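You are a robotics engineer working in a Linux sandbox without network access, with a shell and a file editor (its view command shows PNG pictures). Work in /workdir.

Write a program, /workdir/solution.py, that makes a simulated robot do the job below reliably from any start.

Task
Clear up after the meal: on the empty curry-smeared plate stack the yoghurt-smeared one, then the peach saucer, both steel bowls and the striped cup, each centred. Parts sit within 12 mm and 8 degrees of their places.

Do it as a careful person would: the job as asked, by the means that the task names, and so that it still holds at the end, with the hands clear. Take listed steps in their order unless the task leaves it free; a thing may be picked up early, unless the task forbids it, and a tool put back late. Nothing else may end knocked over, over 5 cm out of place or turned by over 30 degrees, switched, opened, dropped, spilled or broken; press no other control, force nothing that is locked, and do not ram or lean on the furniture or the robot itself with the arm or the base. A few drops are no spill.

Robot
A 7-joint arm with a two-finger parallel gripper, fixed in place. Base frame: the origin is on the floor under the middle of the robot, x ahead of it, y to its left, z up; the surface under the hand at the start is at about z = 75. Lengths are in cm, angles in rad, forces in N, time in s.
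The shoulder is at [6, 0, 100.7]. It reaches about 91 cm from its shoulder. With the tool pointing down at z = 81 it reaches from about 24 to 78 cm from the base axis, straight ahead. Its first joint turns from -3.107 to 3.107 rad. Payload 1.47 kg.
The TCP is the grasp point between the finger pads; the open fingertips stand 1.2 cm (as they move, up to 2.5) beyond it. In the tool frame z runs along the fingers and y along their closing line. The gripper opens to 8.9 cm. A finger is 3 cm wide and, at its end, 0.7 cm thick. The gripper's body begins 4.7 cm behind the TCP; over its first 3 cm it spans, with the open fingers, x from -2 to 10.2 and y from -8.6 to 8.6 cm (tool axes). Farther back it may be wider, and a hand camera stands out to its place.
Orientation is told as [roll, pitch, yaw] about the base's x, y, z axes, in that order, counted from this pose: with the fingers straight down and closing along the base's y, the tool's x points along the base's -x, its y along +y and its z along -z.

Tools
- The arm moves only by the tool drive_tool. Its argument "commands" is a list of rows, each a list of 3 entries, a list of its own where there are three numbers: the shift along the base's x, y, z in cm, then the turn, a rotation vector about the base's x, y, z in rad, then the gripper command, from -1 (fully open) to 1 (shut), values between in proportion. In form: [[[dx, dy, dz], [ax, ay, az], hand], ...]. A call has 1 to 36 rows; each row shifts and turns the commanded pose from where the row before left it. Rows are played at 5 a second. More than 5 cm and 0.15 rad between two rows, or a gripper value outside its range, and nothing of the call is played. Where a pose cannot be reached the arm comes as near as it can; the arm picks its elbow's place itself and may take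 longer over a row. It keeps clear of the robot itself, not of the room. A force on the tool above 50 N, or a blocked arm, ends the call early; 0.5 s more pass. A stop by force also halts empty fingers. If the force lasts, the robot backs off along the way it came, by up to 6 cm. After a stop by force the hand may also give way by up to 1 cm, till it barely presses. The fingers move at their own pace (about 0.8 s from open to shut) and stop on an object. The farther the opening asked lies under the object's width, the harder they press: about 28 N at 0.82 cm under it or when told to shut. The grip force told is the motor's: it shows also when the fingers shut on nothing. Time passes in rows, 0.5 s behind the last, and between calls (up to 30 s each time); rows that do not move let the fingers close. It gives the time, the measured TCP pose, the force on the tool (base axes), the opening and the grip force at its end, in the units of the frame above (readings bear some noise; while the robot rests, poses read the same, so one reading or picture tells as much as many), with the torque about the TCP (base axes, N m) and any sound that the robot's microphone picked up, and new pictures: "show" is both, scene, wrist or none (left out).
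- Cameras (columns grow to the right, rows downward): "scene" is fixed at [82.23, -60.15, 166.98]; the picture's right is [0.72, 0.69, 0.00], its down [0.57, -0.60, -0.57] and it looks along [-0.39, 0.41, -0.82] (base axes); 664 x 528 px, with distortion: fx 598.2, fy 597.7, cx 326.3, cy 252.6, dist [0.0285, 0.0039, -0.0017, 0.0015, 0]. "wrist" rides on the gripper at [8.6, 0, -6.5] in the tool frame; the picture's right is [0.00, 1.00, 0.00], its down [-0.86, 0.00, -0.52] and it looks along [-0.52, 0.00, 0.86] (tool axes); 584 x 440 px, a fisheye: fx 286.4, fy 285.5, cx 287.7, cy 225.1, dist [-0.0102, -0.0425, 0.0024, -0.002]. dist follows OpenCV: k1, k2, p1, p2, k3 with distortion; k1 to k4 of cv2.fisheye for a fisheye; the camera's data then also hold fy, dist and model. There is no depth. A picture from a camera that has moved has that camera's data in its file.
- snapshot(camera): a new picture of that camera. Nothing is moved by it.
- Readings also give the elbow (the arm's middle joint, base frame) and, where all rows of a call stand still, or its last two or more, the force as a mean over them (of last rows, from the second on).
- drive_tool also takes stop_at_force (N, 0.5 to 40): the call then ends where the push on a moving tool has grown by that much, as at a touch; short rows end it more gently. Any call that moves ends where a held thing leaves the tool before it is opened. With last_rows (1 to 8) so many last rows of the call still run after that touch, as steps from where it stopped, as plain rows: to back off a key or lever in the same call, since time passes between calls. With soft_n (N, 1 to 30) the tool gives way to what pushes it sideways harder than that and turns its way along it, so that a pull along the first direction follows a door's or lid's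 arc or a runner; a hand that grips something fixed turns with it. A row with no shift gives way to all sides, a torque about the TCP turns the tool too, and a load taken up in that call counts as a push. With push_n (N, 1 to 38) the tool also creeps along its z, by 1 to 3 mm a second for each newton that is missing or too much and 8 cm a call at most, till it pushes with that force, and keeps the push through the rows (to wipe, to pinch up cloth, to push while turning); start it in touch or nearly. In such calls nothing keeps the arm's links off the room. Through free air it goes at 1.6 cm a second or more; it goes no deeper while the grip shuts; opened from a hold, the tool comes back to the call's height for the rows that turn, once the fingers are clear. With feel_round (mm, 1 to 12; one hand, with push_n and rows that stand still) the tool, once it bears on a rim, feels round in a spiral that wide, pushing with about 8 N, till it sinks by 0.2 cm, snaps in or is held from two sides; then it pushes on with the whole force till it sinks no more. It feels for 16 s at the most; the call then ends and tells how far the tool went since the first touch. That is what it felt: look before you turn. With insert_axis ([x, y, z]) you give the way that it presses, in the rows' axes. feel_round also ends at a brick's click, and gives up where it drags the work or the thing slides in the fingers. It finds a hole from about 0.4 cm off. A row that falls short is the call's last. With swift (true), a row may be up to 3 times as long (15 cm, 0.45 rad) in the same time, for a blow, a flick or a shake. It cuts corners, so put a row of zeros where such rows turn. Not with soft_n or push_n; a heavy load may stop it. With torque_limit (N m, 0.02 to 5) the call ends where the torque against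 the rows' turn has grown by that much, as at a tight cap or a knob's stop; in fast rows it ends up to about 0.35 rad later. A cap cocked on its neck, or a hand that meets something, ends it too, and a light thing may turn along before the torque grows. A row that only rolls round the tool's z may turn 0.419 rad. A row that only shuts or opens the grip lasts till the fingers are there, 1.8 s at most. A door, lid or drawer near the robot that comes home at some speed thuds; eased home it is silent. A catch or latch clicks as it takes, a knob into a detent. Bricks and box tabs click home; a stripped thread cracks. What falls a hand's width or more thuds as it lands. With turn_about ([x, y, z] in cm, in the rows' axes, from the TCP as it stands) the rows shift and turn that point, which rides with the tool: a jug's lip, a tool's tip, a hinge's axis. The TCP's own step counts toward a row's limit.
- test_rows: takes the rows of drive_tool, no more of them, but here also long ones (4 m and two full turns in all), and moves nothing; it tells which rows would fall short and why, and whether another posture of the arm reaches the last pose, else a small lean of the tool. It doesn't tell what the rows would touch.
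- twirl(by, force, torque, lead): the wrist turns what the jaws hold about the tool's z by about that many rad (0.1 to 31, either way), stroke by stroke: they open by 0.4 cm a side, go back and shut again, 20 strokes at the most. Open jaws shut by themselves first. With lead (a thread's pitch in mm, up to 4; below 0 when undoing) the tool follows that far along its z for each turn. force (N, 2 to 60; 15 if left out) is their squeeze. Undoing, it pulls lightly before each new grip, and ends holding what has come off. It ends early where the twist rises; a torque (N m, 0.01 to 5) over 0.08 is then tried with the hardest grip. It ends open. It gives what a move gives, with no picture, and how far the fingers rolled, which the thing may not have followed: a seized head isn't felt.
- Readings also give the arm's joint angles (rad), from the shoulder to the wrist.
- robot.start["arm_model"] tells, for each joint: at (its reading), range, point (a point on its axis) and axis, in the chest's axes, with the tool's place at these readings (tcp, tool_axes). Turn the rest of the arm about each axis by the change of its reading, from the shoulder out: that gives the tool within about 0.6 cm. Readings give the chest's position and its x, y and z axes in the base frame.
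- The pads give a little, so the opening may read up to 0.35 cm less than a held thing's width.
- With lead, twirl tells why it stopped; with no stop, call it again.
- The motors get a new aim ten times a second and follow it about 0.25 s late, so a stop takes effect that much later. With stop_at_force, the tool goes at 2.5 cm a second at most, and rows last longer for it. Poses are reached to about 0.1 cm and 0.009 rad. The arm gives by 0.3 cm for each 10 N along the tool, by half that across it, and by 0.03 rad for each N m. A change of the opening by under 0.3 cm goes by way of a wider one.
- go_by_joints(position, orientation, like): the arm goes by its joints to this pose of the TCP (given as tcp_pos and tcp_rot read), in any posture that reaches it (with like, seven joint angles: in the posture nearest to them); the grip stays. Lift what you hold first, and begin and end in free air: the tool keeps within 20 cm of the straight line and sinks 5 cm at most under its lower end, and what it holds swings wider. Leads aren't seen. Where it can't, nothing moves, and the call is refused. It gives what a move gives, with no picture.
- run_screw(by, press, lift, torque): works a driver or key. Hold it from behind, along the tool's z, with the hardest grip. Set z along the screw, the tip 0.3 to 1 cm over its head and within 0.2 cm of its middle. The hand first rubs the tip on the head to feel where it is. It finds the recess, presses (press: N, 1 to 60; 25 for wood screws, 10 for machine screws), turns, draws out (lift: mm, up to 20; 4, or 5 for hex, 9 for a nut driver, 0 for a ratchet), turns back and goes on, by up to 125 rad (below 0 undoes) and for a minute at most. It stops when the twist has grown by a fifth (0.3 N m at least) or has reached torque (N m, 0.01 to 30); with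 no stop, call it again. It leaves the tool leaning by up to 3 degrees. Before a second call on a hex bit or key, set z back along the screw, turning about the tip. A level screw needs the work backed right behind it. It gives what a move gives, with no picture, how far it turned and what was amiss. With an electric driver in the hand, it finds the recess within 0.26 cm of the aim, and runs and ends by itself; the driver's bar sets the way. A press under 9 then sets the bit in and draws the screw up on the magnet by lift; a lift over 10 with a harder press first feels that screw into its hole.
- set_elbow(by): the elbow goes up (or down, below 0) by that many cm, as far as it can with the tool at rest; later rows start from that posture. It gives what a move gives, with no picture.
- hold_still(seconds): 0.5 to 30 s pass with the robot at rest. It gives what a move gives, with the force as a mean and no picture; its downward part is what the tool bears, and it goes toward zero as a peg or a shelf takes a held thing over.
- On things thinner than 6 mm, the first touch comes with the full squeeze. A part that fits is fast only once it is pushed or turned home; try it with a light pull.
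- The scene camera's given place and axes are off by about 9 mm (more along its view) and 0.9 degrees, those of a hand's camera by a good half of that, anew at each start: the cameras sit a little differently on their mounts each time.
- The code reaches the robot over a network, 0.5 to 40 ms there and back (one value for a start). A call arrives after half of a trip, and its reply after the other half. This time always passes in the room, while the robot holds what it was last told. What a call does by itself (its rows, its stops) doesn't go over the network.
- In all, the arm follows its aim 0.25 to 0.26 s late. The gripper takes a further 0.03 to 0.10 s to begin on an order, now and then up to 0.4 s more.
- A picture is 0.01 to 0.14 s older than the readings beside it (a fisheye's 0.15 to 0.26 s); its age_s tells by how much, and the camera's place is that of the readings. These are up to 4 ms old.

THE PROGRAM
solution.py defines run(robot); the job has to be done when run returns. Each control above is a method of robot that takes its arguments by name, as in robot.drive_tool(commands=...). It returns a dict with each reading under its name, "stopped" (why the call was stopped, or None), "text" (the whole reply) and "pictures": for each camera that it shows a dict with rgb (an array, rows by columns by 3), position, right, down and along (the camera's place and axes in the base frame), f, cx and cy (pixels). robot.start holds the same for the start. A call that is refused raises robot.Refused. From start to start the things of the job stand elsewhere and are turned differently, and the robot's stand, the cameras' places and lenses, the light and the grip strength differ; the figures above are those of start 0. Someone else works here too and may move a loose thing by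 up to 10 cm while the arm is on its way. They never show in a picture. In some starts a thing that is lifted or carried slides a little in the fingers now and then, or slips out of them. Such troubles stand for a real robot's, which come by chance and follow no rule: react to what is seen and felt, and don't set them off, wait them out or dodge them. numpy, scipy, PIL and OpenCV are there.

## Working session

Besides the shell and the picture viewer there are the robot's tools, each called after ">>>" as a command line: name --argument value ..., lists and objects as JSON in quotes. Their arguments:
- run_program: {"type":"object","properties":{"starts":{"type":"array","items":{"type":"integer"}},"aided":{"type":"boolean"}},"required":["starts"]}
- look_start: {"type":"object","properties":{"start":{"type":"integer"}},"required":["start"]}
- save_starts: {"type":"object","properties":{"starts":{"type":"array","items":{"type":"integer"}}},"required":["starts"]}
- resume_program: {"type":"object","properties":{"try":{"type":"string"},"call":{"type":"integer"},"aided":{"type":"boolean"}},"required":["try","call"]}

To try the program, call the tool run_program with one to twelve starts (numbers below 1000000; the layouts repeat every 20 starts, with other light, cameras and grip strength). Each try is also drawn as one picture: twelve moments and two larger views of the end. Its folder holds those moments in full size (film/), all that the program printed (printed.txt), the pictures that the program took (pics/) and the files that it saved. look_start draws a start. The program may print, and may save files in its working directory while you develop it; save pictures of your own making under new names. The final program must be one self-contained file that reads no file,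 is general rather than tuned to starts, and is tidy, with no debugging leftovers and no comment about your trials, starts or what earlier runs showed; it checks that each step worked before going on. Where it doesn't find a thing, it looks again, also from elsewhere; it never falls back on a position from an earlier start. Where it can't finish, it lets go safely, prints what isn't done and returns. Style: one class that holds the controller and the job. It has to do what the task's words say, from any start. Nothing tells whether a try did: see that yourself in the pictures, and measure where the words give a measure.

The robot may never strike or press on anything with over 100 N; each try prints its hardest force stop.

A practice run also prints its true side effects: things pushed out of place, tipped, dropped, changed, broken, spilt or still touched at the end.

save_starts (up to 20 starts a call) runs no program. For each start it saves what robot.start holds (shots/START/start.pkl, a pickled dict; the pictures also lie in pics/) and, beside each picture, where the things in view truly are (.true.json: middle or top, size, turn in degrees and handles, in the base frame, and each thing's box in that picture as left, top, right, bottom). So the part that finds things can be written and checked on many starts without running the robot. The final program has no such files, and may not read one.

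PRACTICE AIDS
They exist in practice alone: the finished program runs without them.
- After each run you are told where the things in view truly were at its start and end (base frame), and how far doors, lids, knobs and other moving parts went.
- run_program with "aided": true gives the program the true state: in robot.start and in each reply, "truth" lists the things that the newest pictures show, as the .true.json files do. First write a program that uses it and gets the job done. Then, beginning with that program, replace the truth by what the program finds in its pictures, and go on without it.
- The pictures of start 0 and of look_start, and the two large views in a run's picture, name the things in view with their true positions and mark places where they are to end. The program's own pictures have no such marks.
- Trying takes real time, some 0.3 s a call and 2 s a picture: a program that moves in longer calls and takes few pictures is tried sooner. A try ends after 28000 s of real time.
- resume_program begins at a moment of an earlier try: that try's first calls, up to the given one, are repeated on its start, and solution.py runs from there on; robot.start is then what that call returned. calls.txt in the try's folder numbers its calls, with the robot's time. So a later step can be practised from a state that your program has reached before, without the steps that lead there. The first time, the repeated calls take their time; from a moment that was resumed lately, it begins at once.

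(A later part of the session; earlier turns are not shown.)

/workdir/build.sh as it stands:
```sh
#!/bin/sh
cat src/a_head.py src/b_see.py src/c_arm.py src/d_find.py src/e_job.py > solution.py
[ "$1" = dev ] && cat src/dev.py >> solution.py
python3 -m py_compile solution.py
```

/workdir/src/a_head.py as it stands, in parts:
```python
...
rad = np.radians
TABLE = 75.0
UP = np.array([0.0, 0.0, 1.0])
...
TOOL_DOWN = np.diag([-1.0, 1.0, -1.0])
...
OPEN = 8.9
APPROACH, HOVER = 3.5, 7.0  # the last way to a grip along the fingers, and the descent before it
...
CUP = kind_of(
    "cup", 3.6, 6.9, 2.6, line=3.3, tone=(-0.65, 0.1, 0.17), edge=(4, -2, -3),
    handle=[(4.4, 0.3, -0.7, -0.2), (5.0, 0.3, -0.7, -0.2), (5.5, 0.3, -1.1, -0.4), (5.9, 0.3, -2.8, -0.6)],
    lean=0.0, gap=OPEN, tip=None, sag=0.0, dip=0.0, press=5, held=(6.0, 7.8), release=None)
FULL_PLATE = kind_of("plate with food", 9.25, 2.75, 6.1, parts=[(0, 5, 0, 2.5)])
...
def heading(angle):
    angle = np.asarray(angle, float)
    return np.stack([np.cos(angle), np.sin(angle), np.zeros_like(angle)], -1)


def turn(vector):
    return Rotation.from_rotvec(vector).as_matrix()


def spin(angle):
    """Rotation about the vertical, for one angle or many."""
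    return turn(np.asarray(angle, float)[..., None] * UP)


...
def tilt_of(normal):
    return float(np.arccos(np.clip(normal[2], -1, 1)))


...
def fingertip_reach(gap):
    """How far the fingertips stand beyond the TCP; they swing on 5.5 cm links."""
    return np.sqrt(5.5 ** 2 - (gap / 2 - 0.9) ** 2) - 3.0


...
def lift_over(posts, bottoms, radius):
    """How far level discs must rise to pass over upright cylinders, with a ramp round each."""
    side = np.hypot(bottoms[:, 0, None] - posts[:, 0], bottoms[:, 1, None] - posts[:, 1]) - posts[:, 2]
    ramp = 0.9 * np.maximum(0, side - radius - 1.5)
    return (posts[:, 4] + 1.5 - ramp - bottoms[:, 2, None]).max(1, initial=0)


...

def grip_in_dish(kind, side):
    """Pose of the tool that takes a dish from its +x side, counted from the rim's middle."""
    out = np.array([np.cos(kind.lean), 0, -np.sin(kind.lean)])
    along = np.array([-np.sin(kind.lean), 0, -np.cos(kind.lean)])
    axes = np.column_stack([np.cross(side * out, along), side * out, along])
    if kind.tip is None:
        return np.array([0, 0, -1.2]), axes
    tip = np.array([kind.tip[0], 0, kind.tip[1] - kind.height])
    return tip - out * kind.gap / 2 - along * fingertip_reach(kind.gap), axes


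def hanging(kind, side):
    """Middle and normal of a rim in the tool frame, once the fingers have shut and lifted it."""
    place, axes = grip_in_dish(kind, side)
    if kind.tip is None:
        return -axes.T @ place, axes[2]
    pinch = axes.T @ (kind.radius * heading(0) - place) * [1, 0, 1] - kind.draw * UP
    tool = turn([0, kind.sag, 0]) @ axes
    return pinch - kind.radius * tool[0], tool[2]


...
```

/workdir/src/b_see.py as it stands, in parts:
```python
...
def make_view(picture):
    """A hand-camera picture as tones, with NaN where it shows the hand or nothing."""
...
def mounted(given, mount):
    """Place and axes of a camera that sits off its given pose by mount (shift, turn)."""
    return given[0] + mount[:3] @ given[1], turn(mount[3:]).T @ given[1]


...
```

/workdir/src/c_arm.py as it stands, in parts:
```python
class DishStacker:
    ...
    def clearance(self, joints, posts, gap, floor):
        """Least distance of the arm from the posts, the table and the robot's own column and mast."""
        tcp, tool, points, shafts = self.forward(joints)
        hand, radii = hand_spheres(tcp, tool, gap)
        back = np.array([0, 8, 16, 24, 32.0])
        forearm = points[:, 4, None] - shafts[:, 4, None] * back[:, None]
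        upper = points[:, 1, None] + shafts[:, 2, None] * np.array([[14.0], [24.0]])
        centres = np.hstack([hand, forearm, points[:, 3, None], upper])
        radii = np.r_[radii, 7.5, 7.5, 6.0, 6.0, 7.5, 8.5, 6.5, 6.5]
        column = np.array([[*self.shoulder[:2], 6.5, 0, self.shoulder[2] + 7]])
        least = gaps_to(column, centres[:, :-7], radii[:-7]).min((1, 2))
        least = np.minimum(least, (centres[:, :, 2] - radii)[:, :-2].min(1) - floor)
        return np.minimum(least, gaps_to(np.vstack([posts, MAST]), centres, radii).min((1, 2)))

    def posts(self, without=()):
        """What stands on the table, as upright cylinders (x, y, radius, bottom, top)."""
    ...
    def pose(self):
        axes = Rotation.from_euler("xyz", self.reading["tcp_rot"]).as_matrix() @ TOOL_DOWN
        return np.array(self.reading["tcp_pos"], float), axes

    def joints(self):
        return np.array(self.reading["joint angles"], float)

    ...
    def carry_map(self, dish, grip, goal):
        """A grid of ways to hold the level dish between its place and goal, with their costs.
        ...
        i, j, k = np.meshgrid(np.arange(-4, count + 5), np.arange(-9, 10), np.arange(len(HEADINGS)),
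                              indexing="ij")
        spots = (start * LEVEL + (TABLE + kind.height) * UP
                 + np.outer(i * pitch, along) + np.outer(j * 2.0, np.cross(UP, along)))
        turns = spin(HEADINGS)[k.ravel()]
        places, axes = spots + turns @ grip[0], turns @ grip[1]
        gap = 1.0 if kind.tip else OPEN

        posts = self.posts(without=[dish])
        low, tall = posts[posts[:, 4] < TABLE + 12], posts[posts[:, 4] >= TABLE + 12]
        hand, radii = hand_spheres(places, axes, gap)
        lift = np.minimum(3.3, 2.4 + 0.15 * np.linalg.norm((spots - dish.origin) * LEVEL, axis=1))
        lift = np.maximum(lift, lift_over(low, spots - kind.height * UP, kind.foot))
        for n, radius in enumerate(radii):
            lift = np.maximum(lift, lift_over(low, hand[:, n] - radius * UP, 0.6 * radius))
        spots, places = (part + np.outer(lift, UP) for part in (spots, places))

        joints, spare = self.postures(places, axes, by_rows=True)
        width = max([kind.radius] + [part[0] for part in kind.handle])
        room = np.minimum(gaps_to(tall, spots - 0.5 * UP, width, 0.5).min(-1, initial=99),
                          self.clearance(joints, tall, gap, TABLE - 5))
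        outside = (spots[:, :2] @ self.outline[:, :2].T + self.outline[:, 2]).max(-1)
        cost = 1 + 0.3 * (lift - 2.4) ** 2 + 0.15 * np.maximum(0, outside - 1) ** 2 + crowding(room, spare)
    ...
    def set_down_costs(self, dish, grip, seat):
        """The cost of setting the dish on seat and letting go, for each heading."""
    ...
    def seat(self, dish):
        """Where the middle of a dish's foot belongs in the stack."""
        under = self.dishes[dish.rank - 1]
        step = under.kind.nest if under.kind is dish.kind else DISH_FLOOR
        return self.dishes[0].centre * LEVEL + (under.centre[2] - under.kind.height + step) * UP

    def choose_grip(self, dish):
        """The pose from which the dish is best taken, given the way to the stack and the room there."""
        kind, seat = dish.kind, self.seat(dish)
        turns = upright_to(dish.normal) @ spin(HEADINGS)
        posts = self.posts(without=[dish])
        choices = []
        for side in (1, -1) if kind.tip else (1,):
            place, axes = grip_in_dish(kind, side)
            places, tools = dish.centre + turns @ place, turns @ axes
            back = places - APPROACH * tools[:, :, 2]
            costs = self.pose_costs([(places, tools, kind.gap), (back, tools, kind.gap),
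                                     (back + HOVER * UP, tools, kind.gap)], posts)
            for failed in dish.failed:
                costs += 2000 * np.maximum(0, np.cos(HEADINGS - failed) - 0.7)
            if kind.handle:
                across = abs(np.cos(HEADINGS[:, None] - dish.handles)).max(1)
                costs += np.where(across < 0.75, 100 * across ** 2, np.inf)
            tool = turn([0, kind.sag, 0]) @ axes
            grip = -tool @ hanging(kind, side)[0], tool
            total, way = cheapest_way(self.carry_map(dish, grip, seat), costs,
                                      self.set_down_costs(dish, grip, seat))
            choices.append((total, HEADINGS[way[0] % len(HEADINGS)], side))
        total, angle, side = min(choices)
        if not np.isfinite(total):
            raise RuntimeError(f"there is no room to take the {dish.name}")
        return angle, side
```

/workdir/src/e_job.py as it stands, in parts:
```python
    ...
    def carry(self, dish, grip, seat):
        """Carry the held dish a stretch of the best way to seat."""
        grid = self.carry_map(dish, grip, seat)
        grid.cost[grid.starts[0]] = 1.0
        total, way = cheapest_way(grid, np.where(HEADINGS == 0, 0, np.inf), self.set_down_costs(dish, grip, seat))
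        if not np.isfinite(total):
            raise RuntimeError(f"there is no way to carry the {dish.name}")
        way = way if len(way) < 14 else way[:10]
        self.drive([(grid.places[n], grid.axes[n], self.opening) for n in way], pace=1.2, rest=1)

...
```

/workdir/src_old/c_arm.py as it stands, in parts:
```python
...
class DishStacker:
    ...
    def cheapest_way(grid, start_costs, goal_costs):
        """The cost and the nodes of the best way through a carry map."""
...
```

```bash
cd /workdir && python3 - <<'E'
s=open('src/c_arm.py').read()
s=s.replace('''        posts = self.posts(without=[dish])
        low, tall = posts[posts[:, 4] < TABLE + 12], posts[posts[:, 4] >= TABLE + 12]
''','''        low = self.posts(without=[dish] + [thing for thing in self.things if thing.kind.height > 12])
        tall = self.posts(without=[thing for thing in self.things if thing.kind.height <= 12])
''')
s=s.replace("*self.shoulder[:2], 6.5, 0,","*self.shoulder[:2], 5.0, 0,")
s=s.replace("for side in (1, -1) if kind.tip else (1,):","for side in (1, -1) if kind.tip else (0, 1, -1):")
s=s.replace("100 * across ** 2, np.inf)","100 * across ** 2 + 40 * abs(side), np.inf)")
open('src/c_arm.py','w').write(s)
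s=open('src/a_head.py').read()
a=s.index('def grip_in_dish'); b=s.index('def hanging')
s=s[:a]+'''def grip_in_dish(kind, side):
    """Pose of the tool, counted from the rim's middle, that takes a dish with the fingers along x.

    For a pinch side tells which finger is the outer one, for a grip across which way the hand leans.
    """
    if kind.tip is None:
        return -1.2 * UP, turn([side * kind.lean, 0, 0]) @ spin(-np.pi / 2) @ TOOL_DOWN
    out = np.array([np.cos(kind.lean), 0, -np.sin(kind.lean)])
    along = np.array([-np.sin(kind.lean), 0, -np.cos(kind.lean)])
    axes = np.column_stack([np.cross(side * out, along), side * out, along])
    tip = np.array([kind.tip[0], 0, kind.tip[1] - kind.height])
    return tip - out * kind.gap / 2 - along * fingertip_reach(kind.gap), axes


'''+s[b:]
s=s.replace("lean=0.0, gap=OPEN","lean=rad(22), gap=OPEN")
open('src/a_head.py','w').write(s)
E
python3 tp.py
```

```text
 0 a -45 | pick 2.4 room-0.8/ 0.8/ 2.7 lift 4.4 n11 | pick 2.6 room 6.4/ 4.8/ 5.0 lift 4.6 n 9 | pick 2.7 room 5.0/ 3.2/ 6.8 lift 8.4 n25 | pick15.8 room 8.4/ 2.5/ 6.8 lift 8.4 n26 | pick 6.9 room 6.8/ 4.1/ 4.9 lift 6.5 n15 12
 1 a -45 | pick 2.4 room-0.8/ 0.8/ 2.7 lift 4.4 n11 | pick 4.6 room 7.2/ 3.9/ 5.0 lift 4.6 n 9 | pick 3.8 room 3.8/ 3.0/ 6.8 lift 8.4 n24 | pick15.8 room 8.4/ 2.9/ 6.8 lift 8.4 n27 | pick 6.8 room 6.7/ 4.0/ 4.9 lift 6.5 n15 12
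 2 a   0 | pick 2.4 room-0.7/ 0.8/ 2.7 lift 5.0 n11 | pick 0.1 room 7.2/ 3.0/ 3.0 lift 4.8 n 8 | pick 2.7 room 5.4/ 1.5/ 6.8 lift 8.4 n25 | pick10.5 room 8.4/ 3.2/ 6.5 lift 8.4 n26 | pick 6.7 room 6.7/ 3.7/ 6.1 lift 6.5 n15 12
 3 a   0 | pick 2.4 room-0.8/ 0.8/ 2.7 lift 5.0 n12 | pick 3.1 room 7.3/ 3.1/ 3.1 lift 4.6 n 8 | pick 2.7 room 3.5/ 1.8/ 6.8 lift 8.4 n25 | pick15.8 room 8.4/ 3.6/ 7.2 lift 8.4 n26 | pick 6.7 room 5.8/ 3.1/ 3.7 lift 6.5 n15 11
 4 a   0 | pick 2.4 room-0.4/ 0.8/ 2.7 lift 5.0 n12 | pick 3.3 room 7.2/ 3.1/ 3.1 lift 4.6 n 8 | pick 2.7 room 5.4/ 1.3/ 6.8 lift 8.4 n27 | pick14.1 room 8.4/ 3.2/ 7.2 lift 8.4 n25 | pick 4.0 room 4.0/ 3.2/ 6.1 lift 6.5 n15 11
 5 a -45 | pick 4.0 room-0.8/ 0.8/ 2.7 lift 4.4 n12 | pick 1.5 room 7.9/ 5.0/ 5.0 lift 4.6 n 9 | pick 2.7 room 3.8/ 2.7/ 7.2 lift 8.4 n25 | pick13.6 room 8.4/ 2.7/ 7.2 lift 8.4 n25 | pick 6.9 room 6.9/ 4.1/ 4.9 lift 6.5 n15 11
 6 a -45 | pick 2.4 room-0.9/ 0.8/ 2.7 lift 4.5 n11 | pick 4.1 room 6.6/ 5.0/ 5.0 lift 4.6 n 9 | pick 2.7 room 6.3/ 2.5/ 6.8 lift 8.4 n27 | pick15.8 room 8.4/ 3.0/ 6.8 lift 8.4 n26 | pick 6.8 room 6.7/ 4.1/ 4.9 lift 6.5 n15 11
 7 a   0 | pick 2.4 room-0.8/ 0.8/ 2.7 lift 5.0 n11 | pick 1.1 room 7.0/ 2.9/ 2.9 lift 4.8 n 9 | pick 4.0 room 2.6/ 1.5/ 6.8 lift 8.4 n22 | pick13.8 room 8.4/ 4.0/ 7.2 lift 8.4 n26 | pick 6.5 room 6.9/ 3.7/ 6.1 lift 6.5 n15 12
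 8 a   0 | pick 2.4 room-0.8/ 0.8/ 2.7 lift 5.0 n12 | pick 4.9 room 7.2/ 3.1/ 3.1 lift 4.6 n 9 | pick 2.7 room 3.9/ 1.2/ 6.8 lift 8.4 n27 | pick15.6 room 8.4/ 3.5/ 7.2 lift 8.4 n27 | pick 6.7 room 5.9/ 3.1/ 3.7 lift 6.5 n15 11
 9 a   0 | pick 2.4 room-0.8/ 0.8/ 2.7 lift 5.0 n11 | pick 3.2 room 7.2/ 3.7/ 3.7 lift 4.6 n10 | pick 2.7 room 3.7/ 1.7/ 6.8 lift 8.4 n24 | pick11.6 room 8.4/ 3.2/ 7.2 lift 8.4 n25 | pick 6.6 room 6.9/ 3.7/ 6.1 lift 6.5 n15 11
10 a   0 | pick 2.4 room-0.8/ 0.8/ 2.7 lift 5.0 n11 | pick 2.3 room 7.3/ 2.9/ 2.9 lift 4.8 n 9 | pick 2.9 room 2.8/ 2.3/ 6.8 lift 8.4 n25 | pick11.3 room 8.4/ 4.0/ 7.2 lift 8.4 n25 | pick 6.6 room 6.9/ 3.7/ 6.1 lift 6.5 n15 11
11 a -45 | pick 4.0 room-0.8/ 0.8/ 2.7 lift 4.4 n12 | pick 2.9 room 7.6/ 3.5/ 5.0 lift 4.6 n 9 | pick 2.7 room 4.7/ 3.3/ 6.8 lift 8.4 n24 | pick15.8 room 8.4/ 2.4/ 6.8 lift 8.4 n25 | pick 6.9 room 6.8/ 3.7/ 4.7 lift 6.5 n15 11
12 a -45 | pick 2.4 room-0.6/ 0.8/ 2.7 lift 4.4 n11 | pick 3.2 room 7.2/ 4.5/ 5.0 lift 4.6 n10 | pick 2.7 room 5.0/ 2.0/ 6.8 lift 7.5 n25 | pick 7.9 room 8.4/ 2.2/ 7.2 lift 7.6 n26 | pick 7.8 room 7.2/ 3.7/ 4.7 lift 6.5 n15 12
13 a -45 | pick 4.0 room-0.8/ 0.8/ 2.7 lift 4.4 n12 | pick 0.4 room 5.7/ 5.0/ 5.0 lift 4.6 n 8 | pick 3.8 room 4.9/ 3.2/ 6.8 lift 8.4 n23 | pick15.8 room 8.4/ 2.6/ 6.8 lift 8.4 n26 | pick 6.9 room 6.8/ 4.0/ 4.9 lift 6.5 n15 11
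14 a   0 | pick 2.4 room-0.8/ 0.8/ 2.7 lift 5.0 n12 | pick 4.3 room 7.2/ 3.1/ 3.1 lift 4.6 n 9 | pick 2.7 room 3.4/ 1.7/ 6.8 lift 8.4 n24 | pick15.8 room 8.4/ 3.3/ 7.2 lift 8.4 n26 | pick 6.7 room 5.9/ 3.1/ 3.7 lift 6.5 n15 11
15 a -45 | pick 2.4 room-1.0/ 0.8/ 2.7 lift 4.8 n11 | pick 4.8 room 7.2/ 3.7/ 5.0 lift 4.6 n 9 | pick 4.0 room 2.1/ 2.8/ 7.2 lift 8.4 n23 | pick 9.6 room 8.4/ 3.2/ 7.2 lift 8.4 n26 | pick 6.3 room 6.5/ 3.8/ 6.1 lift 6.5 n15 12
16 a -90 | pick 4.0 room-0.8/ 0.8/ 2.7 lift 4.5 n12 | pick 1.2 room 7.2/ 3.6/ 5.0 lift 4.8 n 9 | pick 2.9 room 4.7/ 2.7/ 6.8 lift 8.4 n22 | pick12.9 room 8.4/ 2.5/ 6.8 lift 8.4 n25 | pick 6.6 room 6.9/ 3.8/ 6.1 lift 6.5 n15 11
17 a -45 | pick 2.4 room-0.9/ 0.8/ 2.7 lift 4.5 n11 | pick 3.1 room 7.1/ 5.0/ 5.0 lift 4.6 n10 | pick 2.7 room 4.6/ 3.2/ 6.8 lift 8.4 n25 | pick15.8 room 8.4/ 3.3/ 6.8 lift 8.4 n27 | pick 6.0 room 5.9/ 3.7/ 5.1 lift 6.5 n15 11
18 a   0 | pick 2.4 room-0.5/ 0.8/ 2.7 lift 5.0 n11 | pick-0.2 room 7.0/ 3.0/ 3.0 lift 4.8 n 8 | pick 2.7 room 4.7/ 1.6/ 6.8 lift 7.3 n24 | pick 8.0 room 8.4/ 3.2/ 6.5 lift 8.4 n25 | pick 7.2 room 7.2/ 3.8/ 6.1 lift 6.5 n15 12
19 a -45 | pick 2.4 room-0.9/ 0.8/ 2.7 lift 4.5 n11 | pick 4.2 room 6.8/ 5.0/ 5.0 lift 4.6 n 9 | pick 2.7 room 6.3/ 2.8/ 6.8 lift 8.4 n25 | pick15.8 room 8.4/ 3.0/ 6.8 lift 8.4 n27 | pick 6.8 room 6.7/ 4.1/ 4.9 lift 6.5 n15 13
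```

View /workdir/v/s.png

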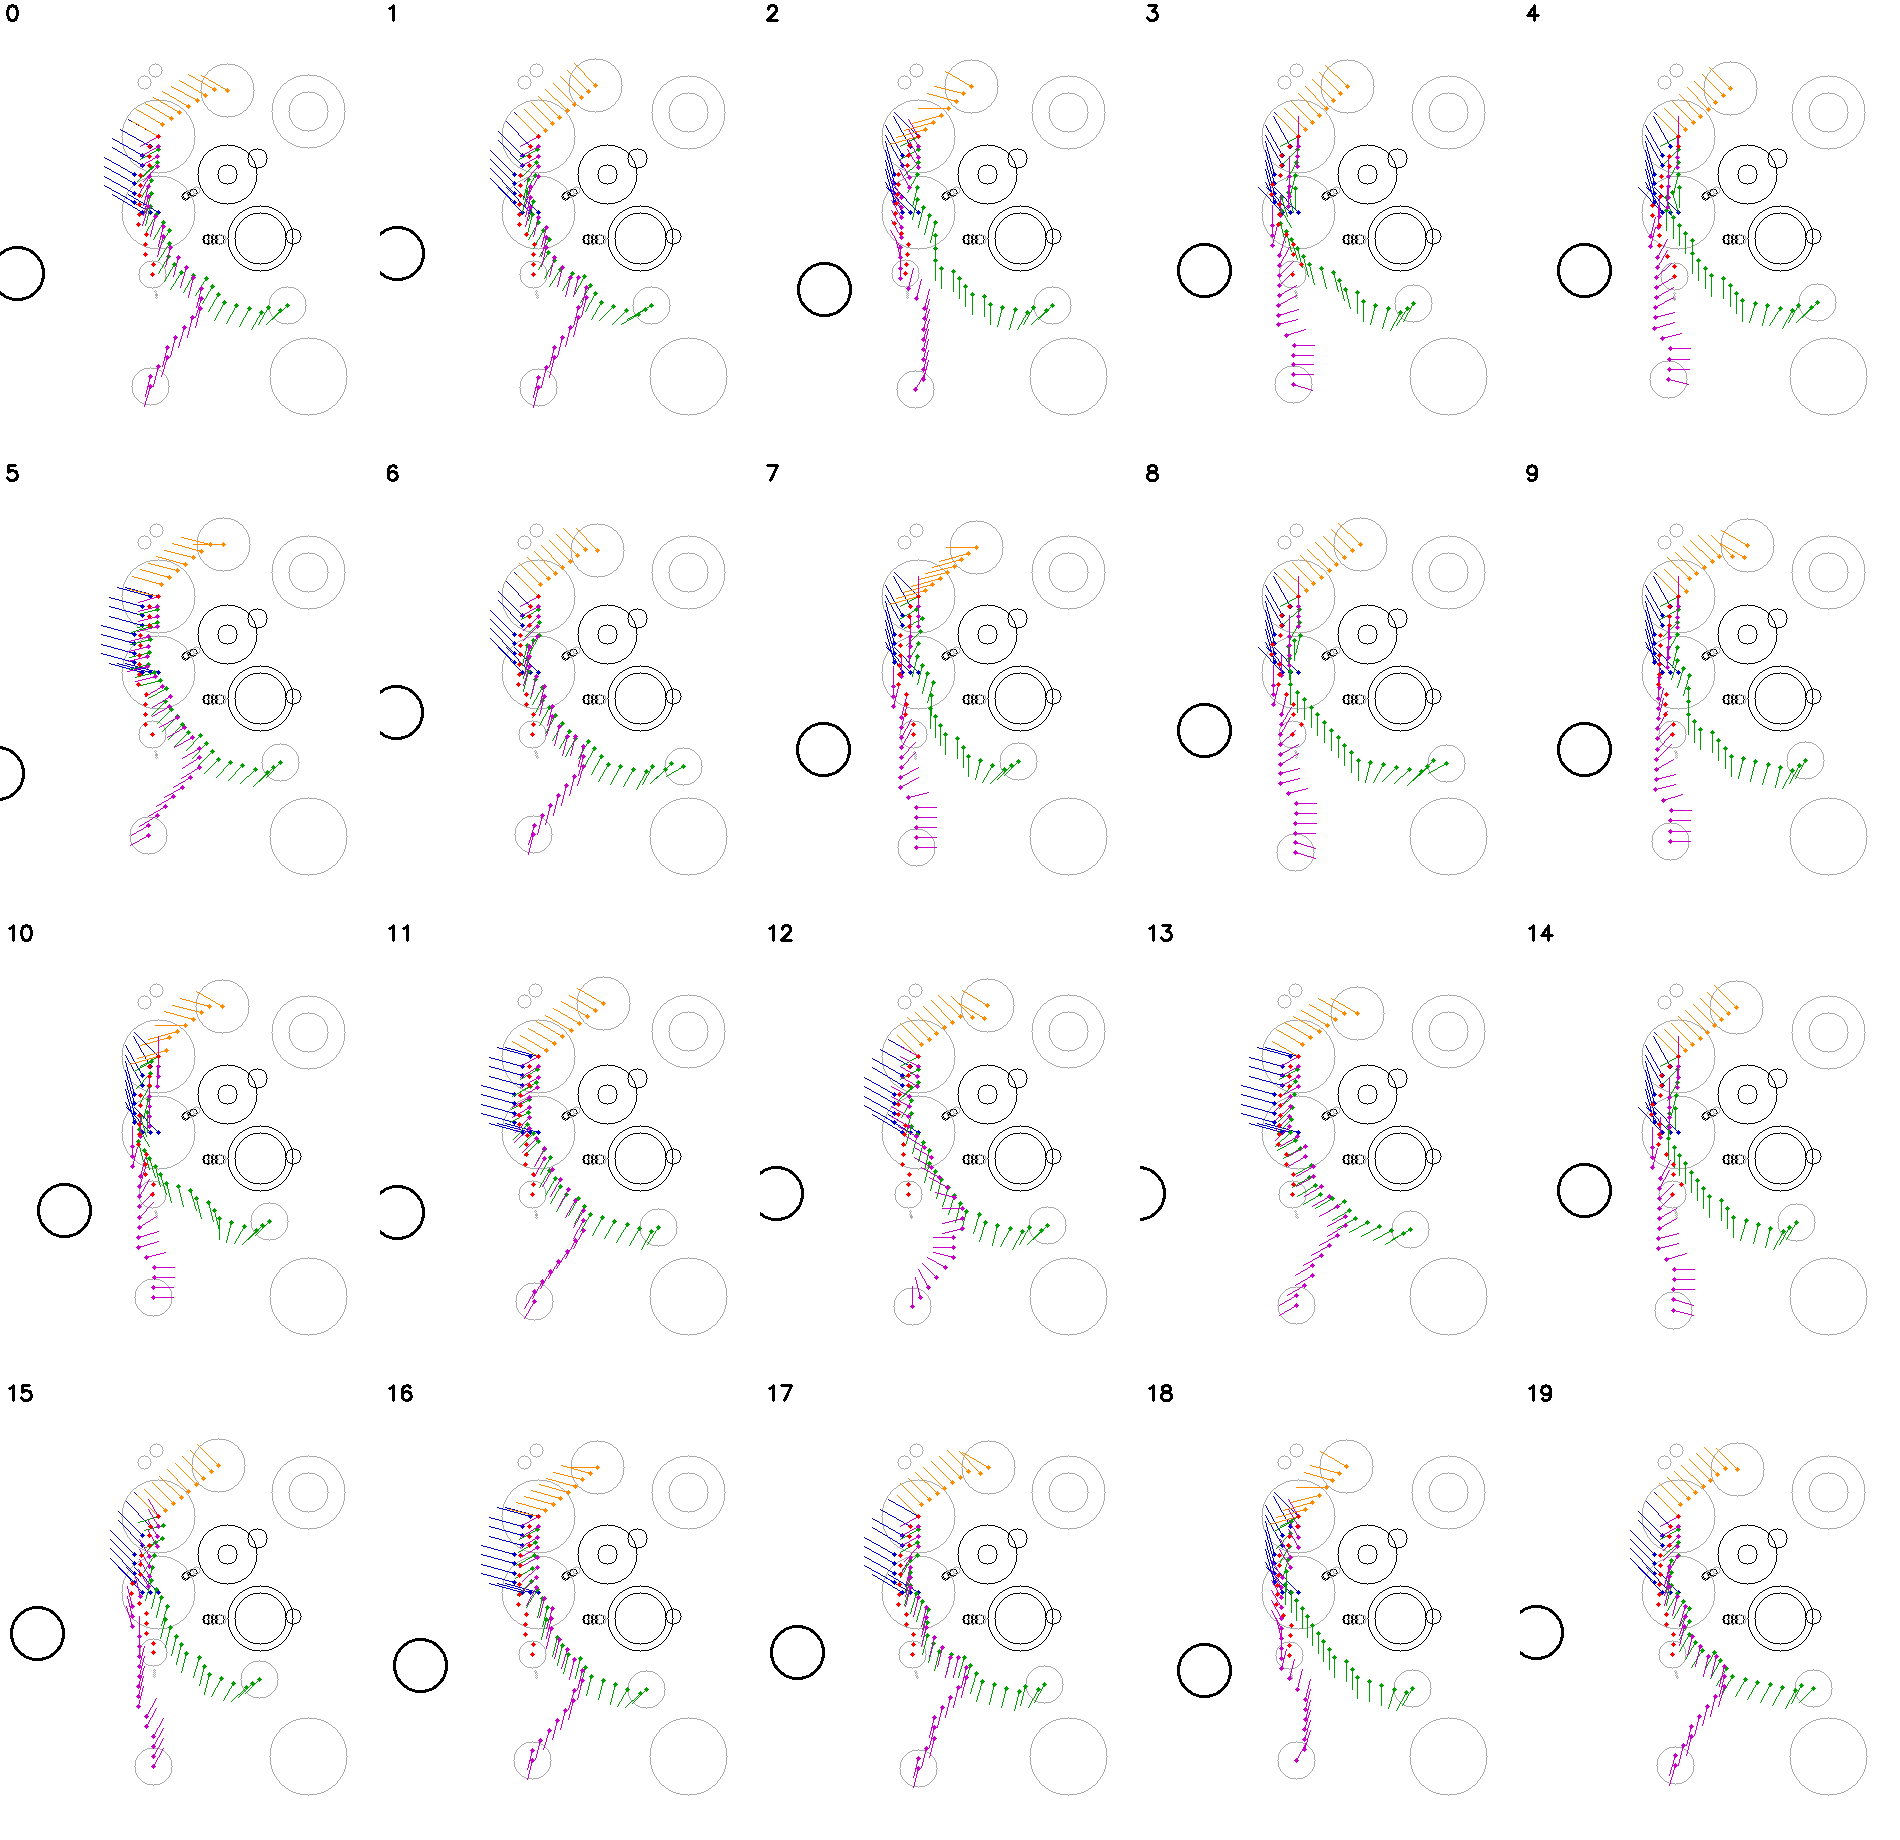

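```bash
cd /workdir && python3 - <<'E'
s=open('src/c_arm.py').read()
s=s.replace("lift_over(low, hand[:, n] - radius * UP, 0.6 * radius))","lift_over(low, hand[:, n] - (radius - 0.5) * UP, 0.6 * radius))")
s=s.replace('''            total, way = cheapest_way(self.carry_map(dish, grip, seat), costs,
                                      self.set_down_costs(dish, grip, seat))
''','''            grid = self.carry_map(dish, grip, seat)
            grid.cost[grid.starts] = np.minimum(grid.cost[grid.starts], 200)
            total, way = cheapest_way(grid, costs, self.set_down_costs(dish, grip, seat))
''')
open('src/c_arm.py','w').write(s)
s=open('src/e_job.py').read()
s=s.replace('''        way = way if len(way) < 14 else way[:10]
''','''        if grid.room[way[0]] < 1 and len(way) > 1:  # no room to rise on the spot
            way = way[1:]
        way = way if len(way) < 14 else way[:10]
''')
open('src/e_job.py','w').write(s)
E
cat > src/dev.py <<'E'


import pickle, time, traceback
np.set_printoptions(precision=2,suppress=True,linewidth=200)
TN={'first steel bowl':'steel bowl','second steel bowl':'steel bowl','bowl':'steel bowl','cup':'striped cup','saucer':'peach saucer'}
HALF={'plate':1.135,'saucer':.855,'bowl':1.34,'cup':3.51}
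class Dev(DishStacker):
    def __init__(s,robot):
        super().__init__(robot); s.log=[]; s.out=open('log.txt','w'); s.tag='survey'; s.truth=robot.start.get('truth') or []
    def say(s,*a): print(*a,file=s.out,flush=True)
    def command(s,name,**k):
        t0=s.reading['time_s']
        try: r=super().command(name,**k)
        except RuntimeError as e: s.say('REFUSED',name,str(k)[:200],e); raise
        x=''
        if name=='go_by_joints': x=f"dq {abs(s.joints()-k['like']).max():.2f}"
        s.say('   .',name[:5],f"t {r['time_s']} dt {r['time_s']-t0:.1f}",s.pose()[0],r['finger_gap'],r['contact_force'],'q',s.joints(),x,(r['stopped'] or '')[:80],[v for k,v in r.items() if 'reach' in k] or '')
        return r
    def look(s):
        r=s.robot.snapshot(camera='wrist'); r['pose']=s.pose(); r['gap']=s.reading['finger_gap']; r['mount']=s.mount; r['white']=s.white
        r['belief']=[(t.name,t.kind.name,t.centre.copy(),t.normal.copy(),t.in_hand,t.handles) for t in s.things]
        s.log.append((s.tag,r)); s.truth=r.get('truth') or []
        v=make_view(r['pictures']['wrist']); v.eye,v.axes=mounted(v.given,s.mount); return v
    def cmp(s,d):
        ts=[t for t in s.truth if t['name']==TN.get(d.name,d.name)]
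        if not ts: return ''
        mid=d.centre-HALF[d.kind.name]*d.normal
        def c(t): return np.array(t['centre'])-(1.35*heading(rad(t['yaw'])) if d.kind is CUP else 0)
        t=min(ts,key=lambda t:np.linalg.norm(c(t)-mid))
        x=f" handle {np.degrees(d.handles)[:3]}/{t['yaw']}" if d.kind is CUP and d.in_hand is None else ''
        return f"err {mid-c(t)} tilt {np.degrees(tilt_of(d.normal)):.1f}/{t['tilt']}{x}"
    def find(s,t,views,ways,reach=14.):
        r=super().find(t,views,ways,reach)
        s.say('  find',len(s.log)-1,t.name,'NONE' if r is None else f'q{r.quality:.2f} s{r.score:.2f} seen{r.seen:.2f} d {r.centre-t.centre}'); return r
    def survey(s):
        super().survey(); s.say('mount',s.mount)
        for t in s.things: s.say('THING',t.name,t.centre,np.degrees(t.handles)[:4] if t.kind.handle else '')
    def inspect(s,d):
        s.tag='look '+d.name; r=super().inspect(d); s.say('INSPECT',d.name,d.centre,np.array(r),s.cmp(d),'| base',s.cmp(s.dishes[min(d.rank-1,1)])); return r
    def still_there(s,d,noise):
        s.tag='hover '+d.name; r=super().still_there(d,noise); s.say('  HOVER',r,s.cmp(d)); return r
    def choose_grip(s,d):
        r=super().choose_grip(d); s.say('  GRIP',round(np.degrees(r[0])),r[1],np.degrees(d.handles)[:4] if d.kind.handle else ''); return r
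    def deliver(s,d,spot=None):
        s.tag='hand '+d.name; return super().deliver(d,spot)
    def level_grip(s,d,v):
        r=super().level_grip(d,v); s.say('  HAND',len(s.log)-1,d.in_hand[0]-d.gripped[0],round(np.degrees(np.arccos(min(1,d.in_hand[1]@d.gripped[1]))),1),s.cmp(d)); return r
    def let_go(s,d):
        p,R=s.pose(); s.say('  LETGO',p+R@d.in_hand[0]-d.kind.height*UP-s.seat(d)); super().let_go(d)
    def nudge(s,d):
        s.say('NUDGE',d.name); super().nudge(d)
    def clear_hand(s,d):
        s.say('TROUBLE',d.name,traceback.format_exc()[-400:]); s.tag='trouble'; s.look(); super().clear_hand(d)
def run(robot):
    d=Dev(robot); t=time.time()
    try: d.run()
    except Exception: d.say(traceback.format_exc()); print('CRASH')
    finally: d.say('real',time.time()-t); pickle.dump(d.log,open('log.pkl','wb'))
E
sh build.sh dev
```

```text
(no output)
```

>>> run_program --starts '[2,5]' --aided true

```text
start 2: the program ran to its end; ended at 309 s after 172 calls; force stops 0; side effects: none; picture: runs/010_start2/film.png
truly, at the start (base frame, cm): curry plate middle [29.6, 38.3, 76.4], turned -50.0 degrees; yoghurt plate middle [29.6, 19.5, 76.4], turned -15.0 degrees; peach saucer middle [42.8, 50.8, 76.1], turned -91.0 degrees; steel bowl middle [28.8, -24.9, 76.5], turned -78.0 degrees; steel bowl middle [63.1, -3.8, 76.5], turned -106.0 degrees; striped cup middle [26.6, 2.7, 78.4], turned -85.0 degrees; jug lid middle [55.1, 13.0, 99.7], turned 2.0 degrees; jug lid middle [48.2, 29.8, 97.0], turned 28.0 degrees; water jug middle [52.9, 12.9, 86.9], turned 2.0 degrees; water jug middle [46.0, 28.6, 85.9], turned 28.0 degrees; paper scrap middle [32.5, -4.7, 75.1], its own corners [[32.8, -1.4, 75.0], [29.2, -5.5, 75.0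], [32.3, -8.1, 75.0], [35.8, -3.9, 75.0]], 100% lying open; newspaper sheet middle [40.3, -11.1, 75.1], its own corners [[40.1, 1.8, 75.1], [27.6, -8.8, 75.2], [40.5, -24.0, 75.0], [53.0, -13.4, 75.3]], 100% lying open
truly, at the end (base frame, cm): curry plate middle [29.7, 38.2, 76.4], turned -50.0 degrees; yoghurt plate middle [29.7, 38.3, 77.1], turned -16.0 degrees; peach saucer middle [29.4, 38.3, 77.3], turned -77.0 degrees; steel bowl middle [28.8, -24.9, 76.5], turned -78.0 degrees; steel bowl middle [29.5, 22.4, 76.5], turned -75.0 degrees; striped cup middle [26.6, 2.7, 78.4], turned -85.0 degrees; water jug middle [46.0, 28.6, 85.9], turned 28.0 degrees; jug lid middle [48.2, 29.8, 97.0], turned 28.0 degrees; paper scrap middle [32.5, -4.7, 75.1], its own corners [[32.8, -1.4, 75.0], [29.2, -5.5, 75.0], [32.3, -8.1, 75.0], [35.8, -3.9, 75.0]], 100% lying open; water jug middle [52.9, 12.9, 86.9], turned 2.0 degrees; jug lid middle [55.1, 13.0, 99.7], turned 2.0 degrees; newspaper sheet middle [40.3, -11.1, 75.1], its own corners [[40.1, 1.8, 75.1], [27.6, -8.8, 75.2], [40.5, -24.0, 75.0], [53.0, -13.4, 75.3]], 100% lying open; holder cap middle [25.5, 51.6, 76.4], turned -49.0 degrees; toothpick holder middle [27.9, 53.9, 76.4], turned -46.0 degrees; plastic wrapper middle [38.6, -25.0, 75.2], its own corners [[35.5, -18.1, 75.5], [35.7, -32.0, 75.2], [41.7, -31.9, 75.0], [41.4, -18.0, 75.2]], 100% lying open
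truly, parts that move: pizza box inner wall turns from 90 (shut) to 0 (open) degrees: -0 at the start, -0 to -0 on the way, -0 at the end; pizza box wall top turns from 90 (shut) to 0 (open) degrees: -0 at the start, -0 to -0 on the way, -0 at the end; pizza box left front ear turns from 90 (shut) to 0 (open) degrees: -0 at the start, -0 to -0 on the way, -0 at the end; pizza box front wall turns from 90 (shut) to 0 (open) degrees: -0 at the start, -0 to -0 on the way, -0 at the end; pizza box right front ear turns from 90 (shut) to 0 (open) degrees: -0 at the start, -0 to -0 on the way, -0 at the end; pizza box left side turns from 90 (shut) to 0 (open) degrees: 0 at the start, 0 to 0 on the way, 0 at the end
first steel bowl: the stack isn't to be seen
first steel bowl: a pose was out of reach
first steel bowl: there is no free way to a pose
first steel bowl: there is no free way to a pose
first steel bowl: there is no free way to a pose
first steel bowl: there is no free way to a pose
first steel bowl: there is no free way to a pose
first steel bowl: there is no free way to a pose
first steel bowl: there is no free way to a pose
Stopped: the first steel bowl doesn't sit in its place. Not stacked: first steel bowl, second steel bowl, striped cup.

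start 5: the program ran to its end; ended at 526 s after 318 calls; force stops 0; side effects: none; picture: runs/010_start5/film.png
truly, at the start (base frame, cm): curry plate middle [65.7, 2.6, 76.4], turned -95.0 degrees; yoghurt plate middle [52.4, -10.6, 76.4], turned -60.0 degrees; peach saucer middle [86.4, 0.4, 76.1], turned -139.0 degrees; steel bowl middle [21.7, -37.8, 76.5], turned -135.0 degrees; steel bowl middle [57.9, -48.3, 76.5], turned -132.0 degrees; striped cup middle [39.6, -21.8, 78.4], turned -125.0 degrees
truly, at the end (base frame, cm): curry plate middle [65.7, 2.5, 76.4], turned -95.0 degrees; yoghurt plate middle [65.7, 2.5, 77.1], turned -59.0 degrees; peach saucer middle [65.4, 2.8, 77.2], turned -140.0 degrees; steel bowl middle [65.9, 2.4, 78.8], turned -132.0 degrees; steel bowl middle [65.9, 2.4, 78.2], turned -132.0 degrees; striped cup middle [66.8, 1.5, 81.1], turned -37.0 degrees; jug lid middle [72.8, -16.6, 97.0], turned -17.0 degrees; water jug middle [70.4, -15.8, 85.9], turned -17.0 degrees; holder cap middle [72.1, 15.0, 76.4], turned -94.0 degrees; toothpick holder middle [75.5, 14.9, 76.4], turned -91.0 degrees; jug lid middle [65.8, -33.3, 99.7], turned -43.0 degrees; water jug middle [64.2, -31.8, 86.9], turned -43.0 degrees; pizza box inner wall middle [88.8, 14.6, 75.1], turned to -0.0 degrees (shut 90.0, open 0.0); pizza box wall top middle [90.9, 16.6, 75.1], turned to -0.0 degrees (shut 90.0, open 0.0); pizza box left front ear middle [84.7, 27.2, 75.1], turned to -0.0 degrees (shut 90.0, open 0.0); chicken scrap middle [95.3, -15.0, 76.5], turned -162.0 degrees
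truly, parts that move: pizza box inner wall turns from 90 (shut) to 0 (open) degrees: -0 at the start, -0 to -0 on the way, -0 at the end; pizza box left front ear turns from 90 (shut) to 0 (open) degrees: -0 at the start, -0 to -0 on the way, -0 at the end; pizza box wall top turns from 90 (shut) to 0 (open) degrees: -0 at the start, -0 to -0 on the way, -0 at the end; pizza box front wall turns from 90 (shut) to 0 (open) degrees: -0 at the start, -0 to -0 on the way, -0 at the end; pizza box right front ear turns from 90 (shut) to 0 (open) degrees: -0 at the start, -0 to -0 on the way, -0 at the end; pizza box left side turns from 90 (shut) to 0 (open) degrees: 0 at the start, 0 to 0 on the way, 0 at the end
first steel bowl: the first steel bowl has been moved
striped cup: the stack isn't to be seen
striped cup: the stack isn't to be seen
All dishes are stacked on the curry plate.
```

```bash
cd /workdir && grep -v '^   \. ' runs/010_start2/log.txt | grep -v '^  File\|^    \|^Trace\|^$' | cut -c1-200 | head -120
```

```text
mount [-0.03  0.32 -0.16  0.01 -0.01  0.  ]
THING yoghurt plate [29.55 19.57 77.52] 
THING curry plate [29.62 38.18 77.52] 
THING plate with food [67.73 44.65 77.75] 
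THING peach saucer [42.74 50.69 76.95] 
THING second steel bowl [ 28.83 -24.95  77.84] 
THING first steel bowl [63.04 -3.77 77.84] 
THING striped cup [26.44  3.93 81.9 ] [276. 282.]
THING teal jug [46.64 28.92 97.1 ] [207. 237.]
THING pink jug [55.06 13.05 99.4 ] [180.]
THING bread bowl [ 66.95 -21.46  79.4 ] 
THING part of the toothpick holder [29.2  55.65 77.9 ] 
THING part of the toothpick holder [27.83 53.63 77.9 ] 
THING part of the toothpick holder [25.66 52.48 77.9 ] 
  find 10 yoghurt plate q0.75 s0.76 seen0.85 d [ 0.01 -0.03 -0.02]
INSPECT yoghurt plate [29.56 19.54 77.52] [18.65  0.  ] err [-0.04  0.04 -0.02] tilt 0.0/0 | base err [ 0.02 -0.12 -0.02] tilt 0.0/0
  GRIP 135 -1 
  find 11 yoghurt plate q0.92 s0.92 seen0.92 d [-0.09 -0.06  0.  ]
  HOVER True err [-0.13 -0.03 -0.02] tilt 0.0/0
  find 12 yoghurt plate q0.95 s0.98 seen0.81 d [ 0.09 -0.13  0.02]
  HOVER True err [-0.13 -0.03 -0.02] tilt 0.0/0
  find 13 yoghurt plate q0.83 s0.84 seen0.80 d [ 0.37 -0.44 -0.04]
  HOVER True err [-0.13 -0.03 -0.02] tilt 0.0/0
  HAND 14 [-0.02 -0.24  0.22] 0.6 err [-0.25 -0.07  0.12] tilt 0.8/0
  find 14 second steel bowl q0.70 s0.70 seen1.00 d [ 9.72  6.28 -0.88]
  find 14 first steel bowl NONE
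  find 14 striped cup NONE
  HAND 15 [ 0.01 -0.22  0.21] 0.8 err [-0.25 -0.03  0.21] tilt 0.3/1
  find 15 curry plate q0.78 s0.84 seen0.44 d [-0.   -0.2   0.01]
  HAND 16 [ 0.04 -0.21  0.18] 1.2 err [-0.2  -0.    0.23] tilt 7.8/7
  find 16 curry plate q0.72 s0.78 seen0.42 d [-0.06 -0.15  0.01]
  LETGO [ 0.33 -0.2   1.63]
  find 18 second steel bowl q0.63 s0.70 seen1.00 d [-9.64 -5.73 -0.  ]
  find 18 yoghurt plate q0.75 s0.76 seen0.92 d [-0.01  0.09  0.04]
INSPECT yoghurt plate [29.61 38.27 78.16] [0.04 1.08] err [ 0.   -0.11 -0.08] tilt 1.1/2 | base err [-0.09  0.07 -0.02] tilt 0.0/0
  find 20 peach saucer q0.92 s0.92 seen1.00 d [ 0.06 -0.1  -0.12]
INSPECT peach saucer [42.79 50.65 76.95] [18.12  0.  ] err [-0.01 -0.15 -0.  ] tilt 0.0/0 | base err [ 0.   -0.11 -0.08] tilt 1.1/2
  GRIP 180 -1 
  find 21 peach saucer q0.87 s0.87 seen0.93 d [ 0.01 -0.01 -0.06]
  HOVER True err [ 0.01 -0.16 -0.  ] tilt 0.0/0
  find 22 peach saucer q0.86 s0.86 seen0.88 d [0.05 0.01 0.  ]
  HOVER True err [ 0.01 -0.16 -0.  ] tilt 0.0/0
  find 23 peach saucer q0.87 s0.87 seen0.87 d [-0.02 -0.    0.09]
  HOVER True err [ 0.01 -0.16 -0.  ] tilt 0.0/0
  HAND 24 [-0.14 -0.02  0.14] 1.8 err [ 0.14 -0.28  0.07] tilt 1.7/1
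  HAND 25 [-0.07 -0.04  0.11] 1.5 err [ 0.07 -0.2   0.08] tilt 0.5/1
  find 25 yoghurt plate q0.77 s0.92 seen0.47 d [ 0.11 -0.08  0.1 ]
  HAND 26 [-0.09 -0.11  0.01] 0.7 err [ 0.05 -0.21  0.08] tilt 5.7/6
  find 26 yoghurt plate q0.77 s0.90 seen0.42 d [ 0.02 -0.11  0.13]
  LETGO [0.24 0.   0.76]
  find 28 peach saucer q0.87 s0.87 seen0.98 d [-0.26 -0.07  0.15]
  find 28 yoghurt plate q0.62 s0.69 seen0.90 d [ 0.05 -0.04  0.04]
INSPECT peach saucer [29.35 38.2  78.18] [0.34 0.45] err [-0.05 -0.1   0.03] tilt 0.4/1 | base err [-0.05 -0.05 -0.08] tilt 1.1/1
  find 30 first steel bowl q0.84 s0.87 seen1.00 d [-0.09 -0.09 -0.02]
INSPECT first steel bowl [62.93 -3.88 77.84] [53.69  0.  ] err [-0.17 -0.08  0.  ] tilt 0.0/0 | base err [-0.05 -0.05 -0.08] tilt 1.1/1
  GRIP 225 1 
  find 31 first steel bowl q0.80 s0.91 seen1.00 d [ 0. -0. -0.]
  HOVER True err [-0.17 -0.08  0.  ] tilt 0.0/0
  find 32 first steel bowl q0.86 s0.86 seen0.85 d [-0.02  0.04  0.  ]
  HOVER True err [-0.17 -0.08  0.  ] tilt 0.0/0
  find 33 first steel bowl q0.87 s0.87 seen0.86 d [-0.05 -0.01  0.  ]
  HOVER True err [-0.17 -0.08  0.  ] tilt 0.0/0
  HAND 34 [-0.28  0.14  0.15] 1.0 err [-0.03  0.36 -0.08] tilt 1.0/1
  HAND 35 [-0.31  0.16  0.07] 0.6 err [-0.34  0.2  -0.13] tilt 0.6/1
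  HAND 36 [-0.13  0.07  0.09] 0.8 err [-0.15 -0.25 -0.05] tilt 0.5/1
  find 36 second steel bowl q0.57 s0.57 seen0.71 d [-0.62 13.68  0.4 ]
  HAND 37 [-0.09  0.09  0.09] 0.7 err [ 0.05 -0.22 -0.04] tilt 0.6/1
  HAND 38 [-0.14  0.09  0.04] 1.1 err [ 0.14 -0.19 -0.01] tilt 0.9/1
  find 38 yoghurt plate NONE
TROUBLE first steel bowl ent call last):
RuntimeError: the stack isn't to be seen
  HAND 40 [-0.06  0.13  0.04] 1.0 err [ 0.06 -0.17 -0.02] tilt 0.9/1
  HAND 41 [-0.29  0.1   0.13] 1.0 err [-0.43 -0.   -0.06] tilt 1.5/1
  HAND 42 [-0.33  0.1   0.24] 1.4 err [-0.18  0.4  -0.15] tilt 0.4/2
  HAND 43 [-0.27  0.22  0.  ] 0.5 err [-0.29  0.03 -0.08] tilt 1.9/2
  HAND 44 [-0.31  0.18  0.2 ] 2.0 err [-0.08  0.41 -0.15] tilt 2.1/1
  LETGO [ 33.26 -42.08  -1.82]
  find 46 yoghurt plate q0.68 s0.73 seen0.93 d [-0.04  0.    0.08]
  find 48 first steel bowl q0.86 s0.87 seen1.00 d [ 0.09 -0.39  0.06]
INSPECT first steel bowl [63.02 -4.27 77.84] [54.07  0.  ] err [-0.08 -0.07  0.  ] tilt 0.0/0 | base err [-0.08 -0.05 -0.08] tilt 1.1/1
  GRIP 225 1 
  find 49 first steel bowl q0.79 s0.90 seen1.00 d [-0.01 -0.03  0.04]
  HOVER True err [-0.09 -0.1   0.  ] tilt 0.0/0
  find 50 first steel bowl q0.86 s0.86 seen0.85 d [-0.05  0.02  0.06]
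  HOVER True err [-0.09 -0.1   0.  ] tilt 0.0/0
  find 51 first steel bowl q0.86 s0.86 seen0.83 d [-0.08  0.08  0.06]
  HOVER True err [-0.09 -0.1   0.  ] tilt 0.0/0
  HAND 52 [-0.2   0.22  0.1 ] 0.8 err [ 0.01  0.27 -0.11] tilt 1.0/1
  HAND 53 [-0.33  0.16  0.07] 0.4 err [-0.32  0.2  -0.09] tilt 1.1/1
  HAND 54 [-0.25  0.14  0.13] 0.5 err [-0.2   0.28 -0.15] tilt 0.3/1
TROUBLE first steel bowl ~~^^^^^^^^^^^^^^^^^^
RuntimeError: a pose was out of reach
TROUBLE first steel bowl "solution.py", line 975, in locate
RuntimeError: there is no free way to a pose
TROUBLE first steel bowl "solution.py", line 975, in locate
RuntimeError: there is no free way to a pose
TROUBLE first steel bowl "solution.py", line 975, in locate
RuntimeError: there is no free way to a pose
TROUBLE first steel bowl "solution.py", line 975, in locate
RuntimeError: there is no free way to a pose
TROUBLE first steel bowl "solution.py", line 975, in locate
RuntimeError: there is no free way to a pose
TROUBLE first steel bowl "solution.py", line 975, in locate
RuntimeError: there is no free way to a pose
TROUBLE first steel bowl "solution.py", line 975, in locate
RuntimeError: there is no free way to a pose
real 508.1160497665405
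```

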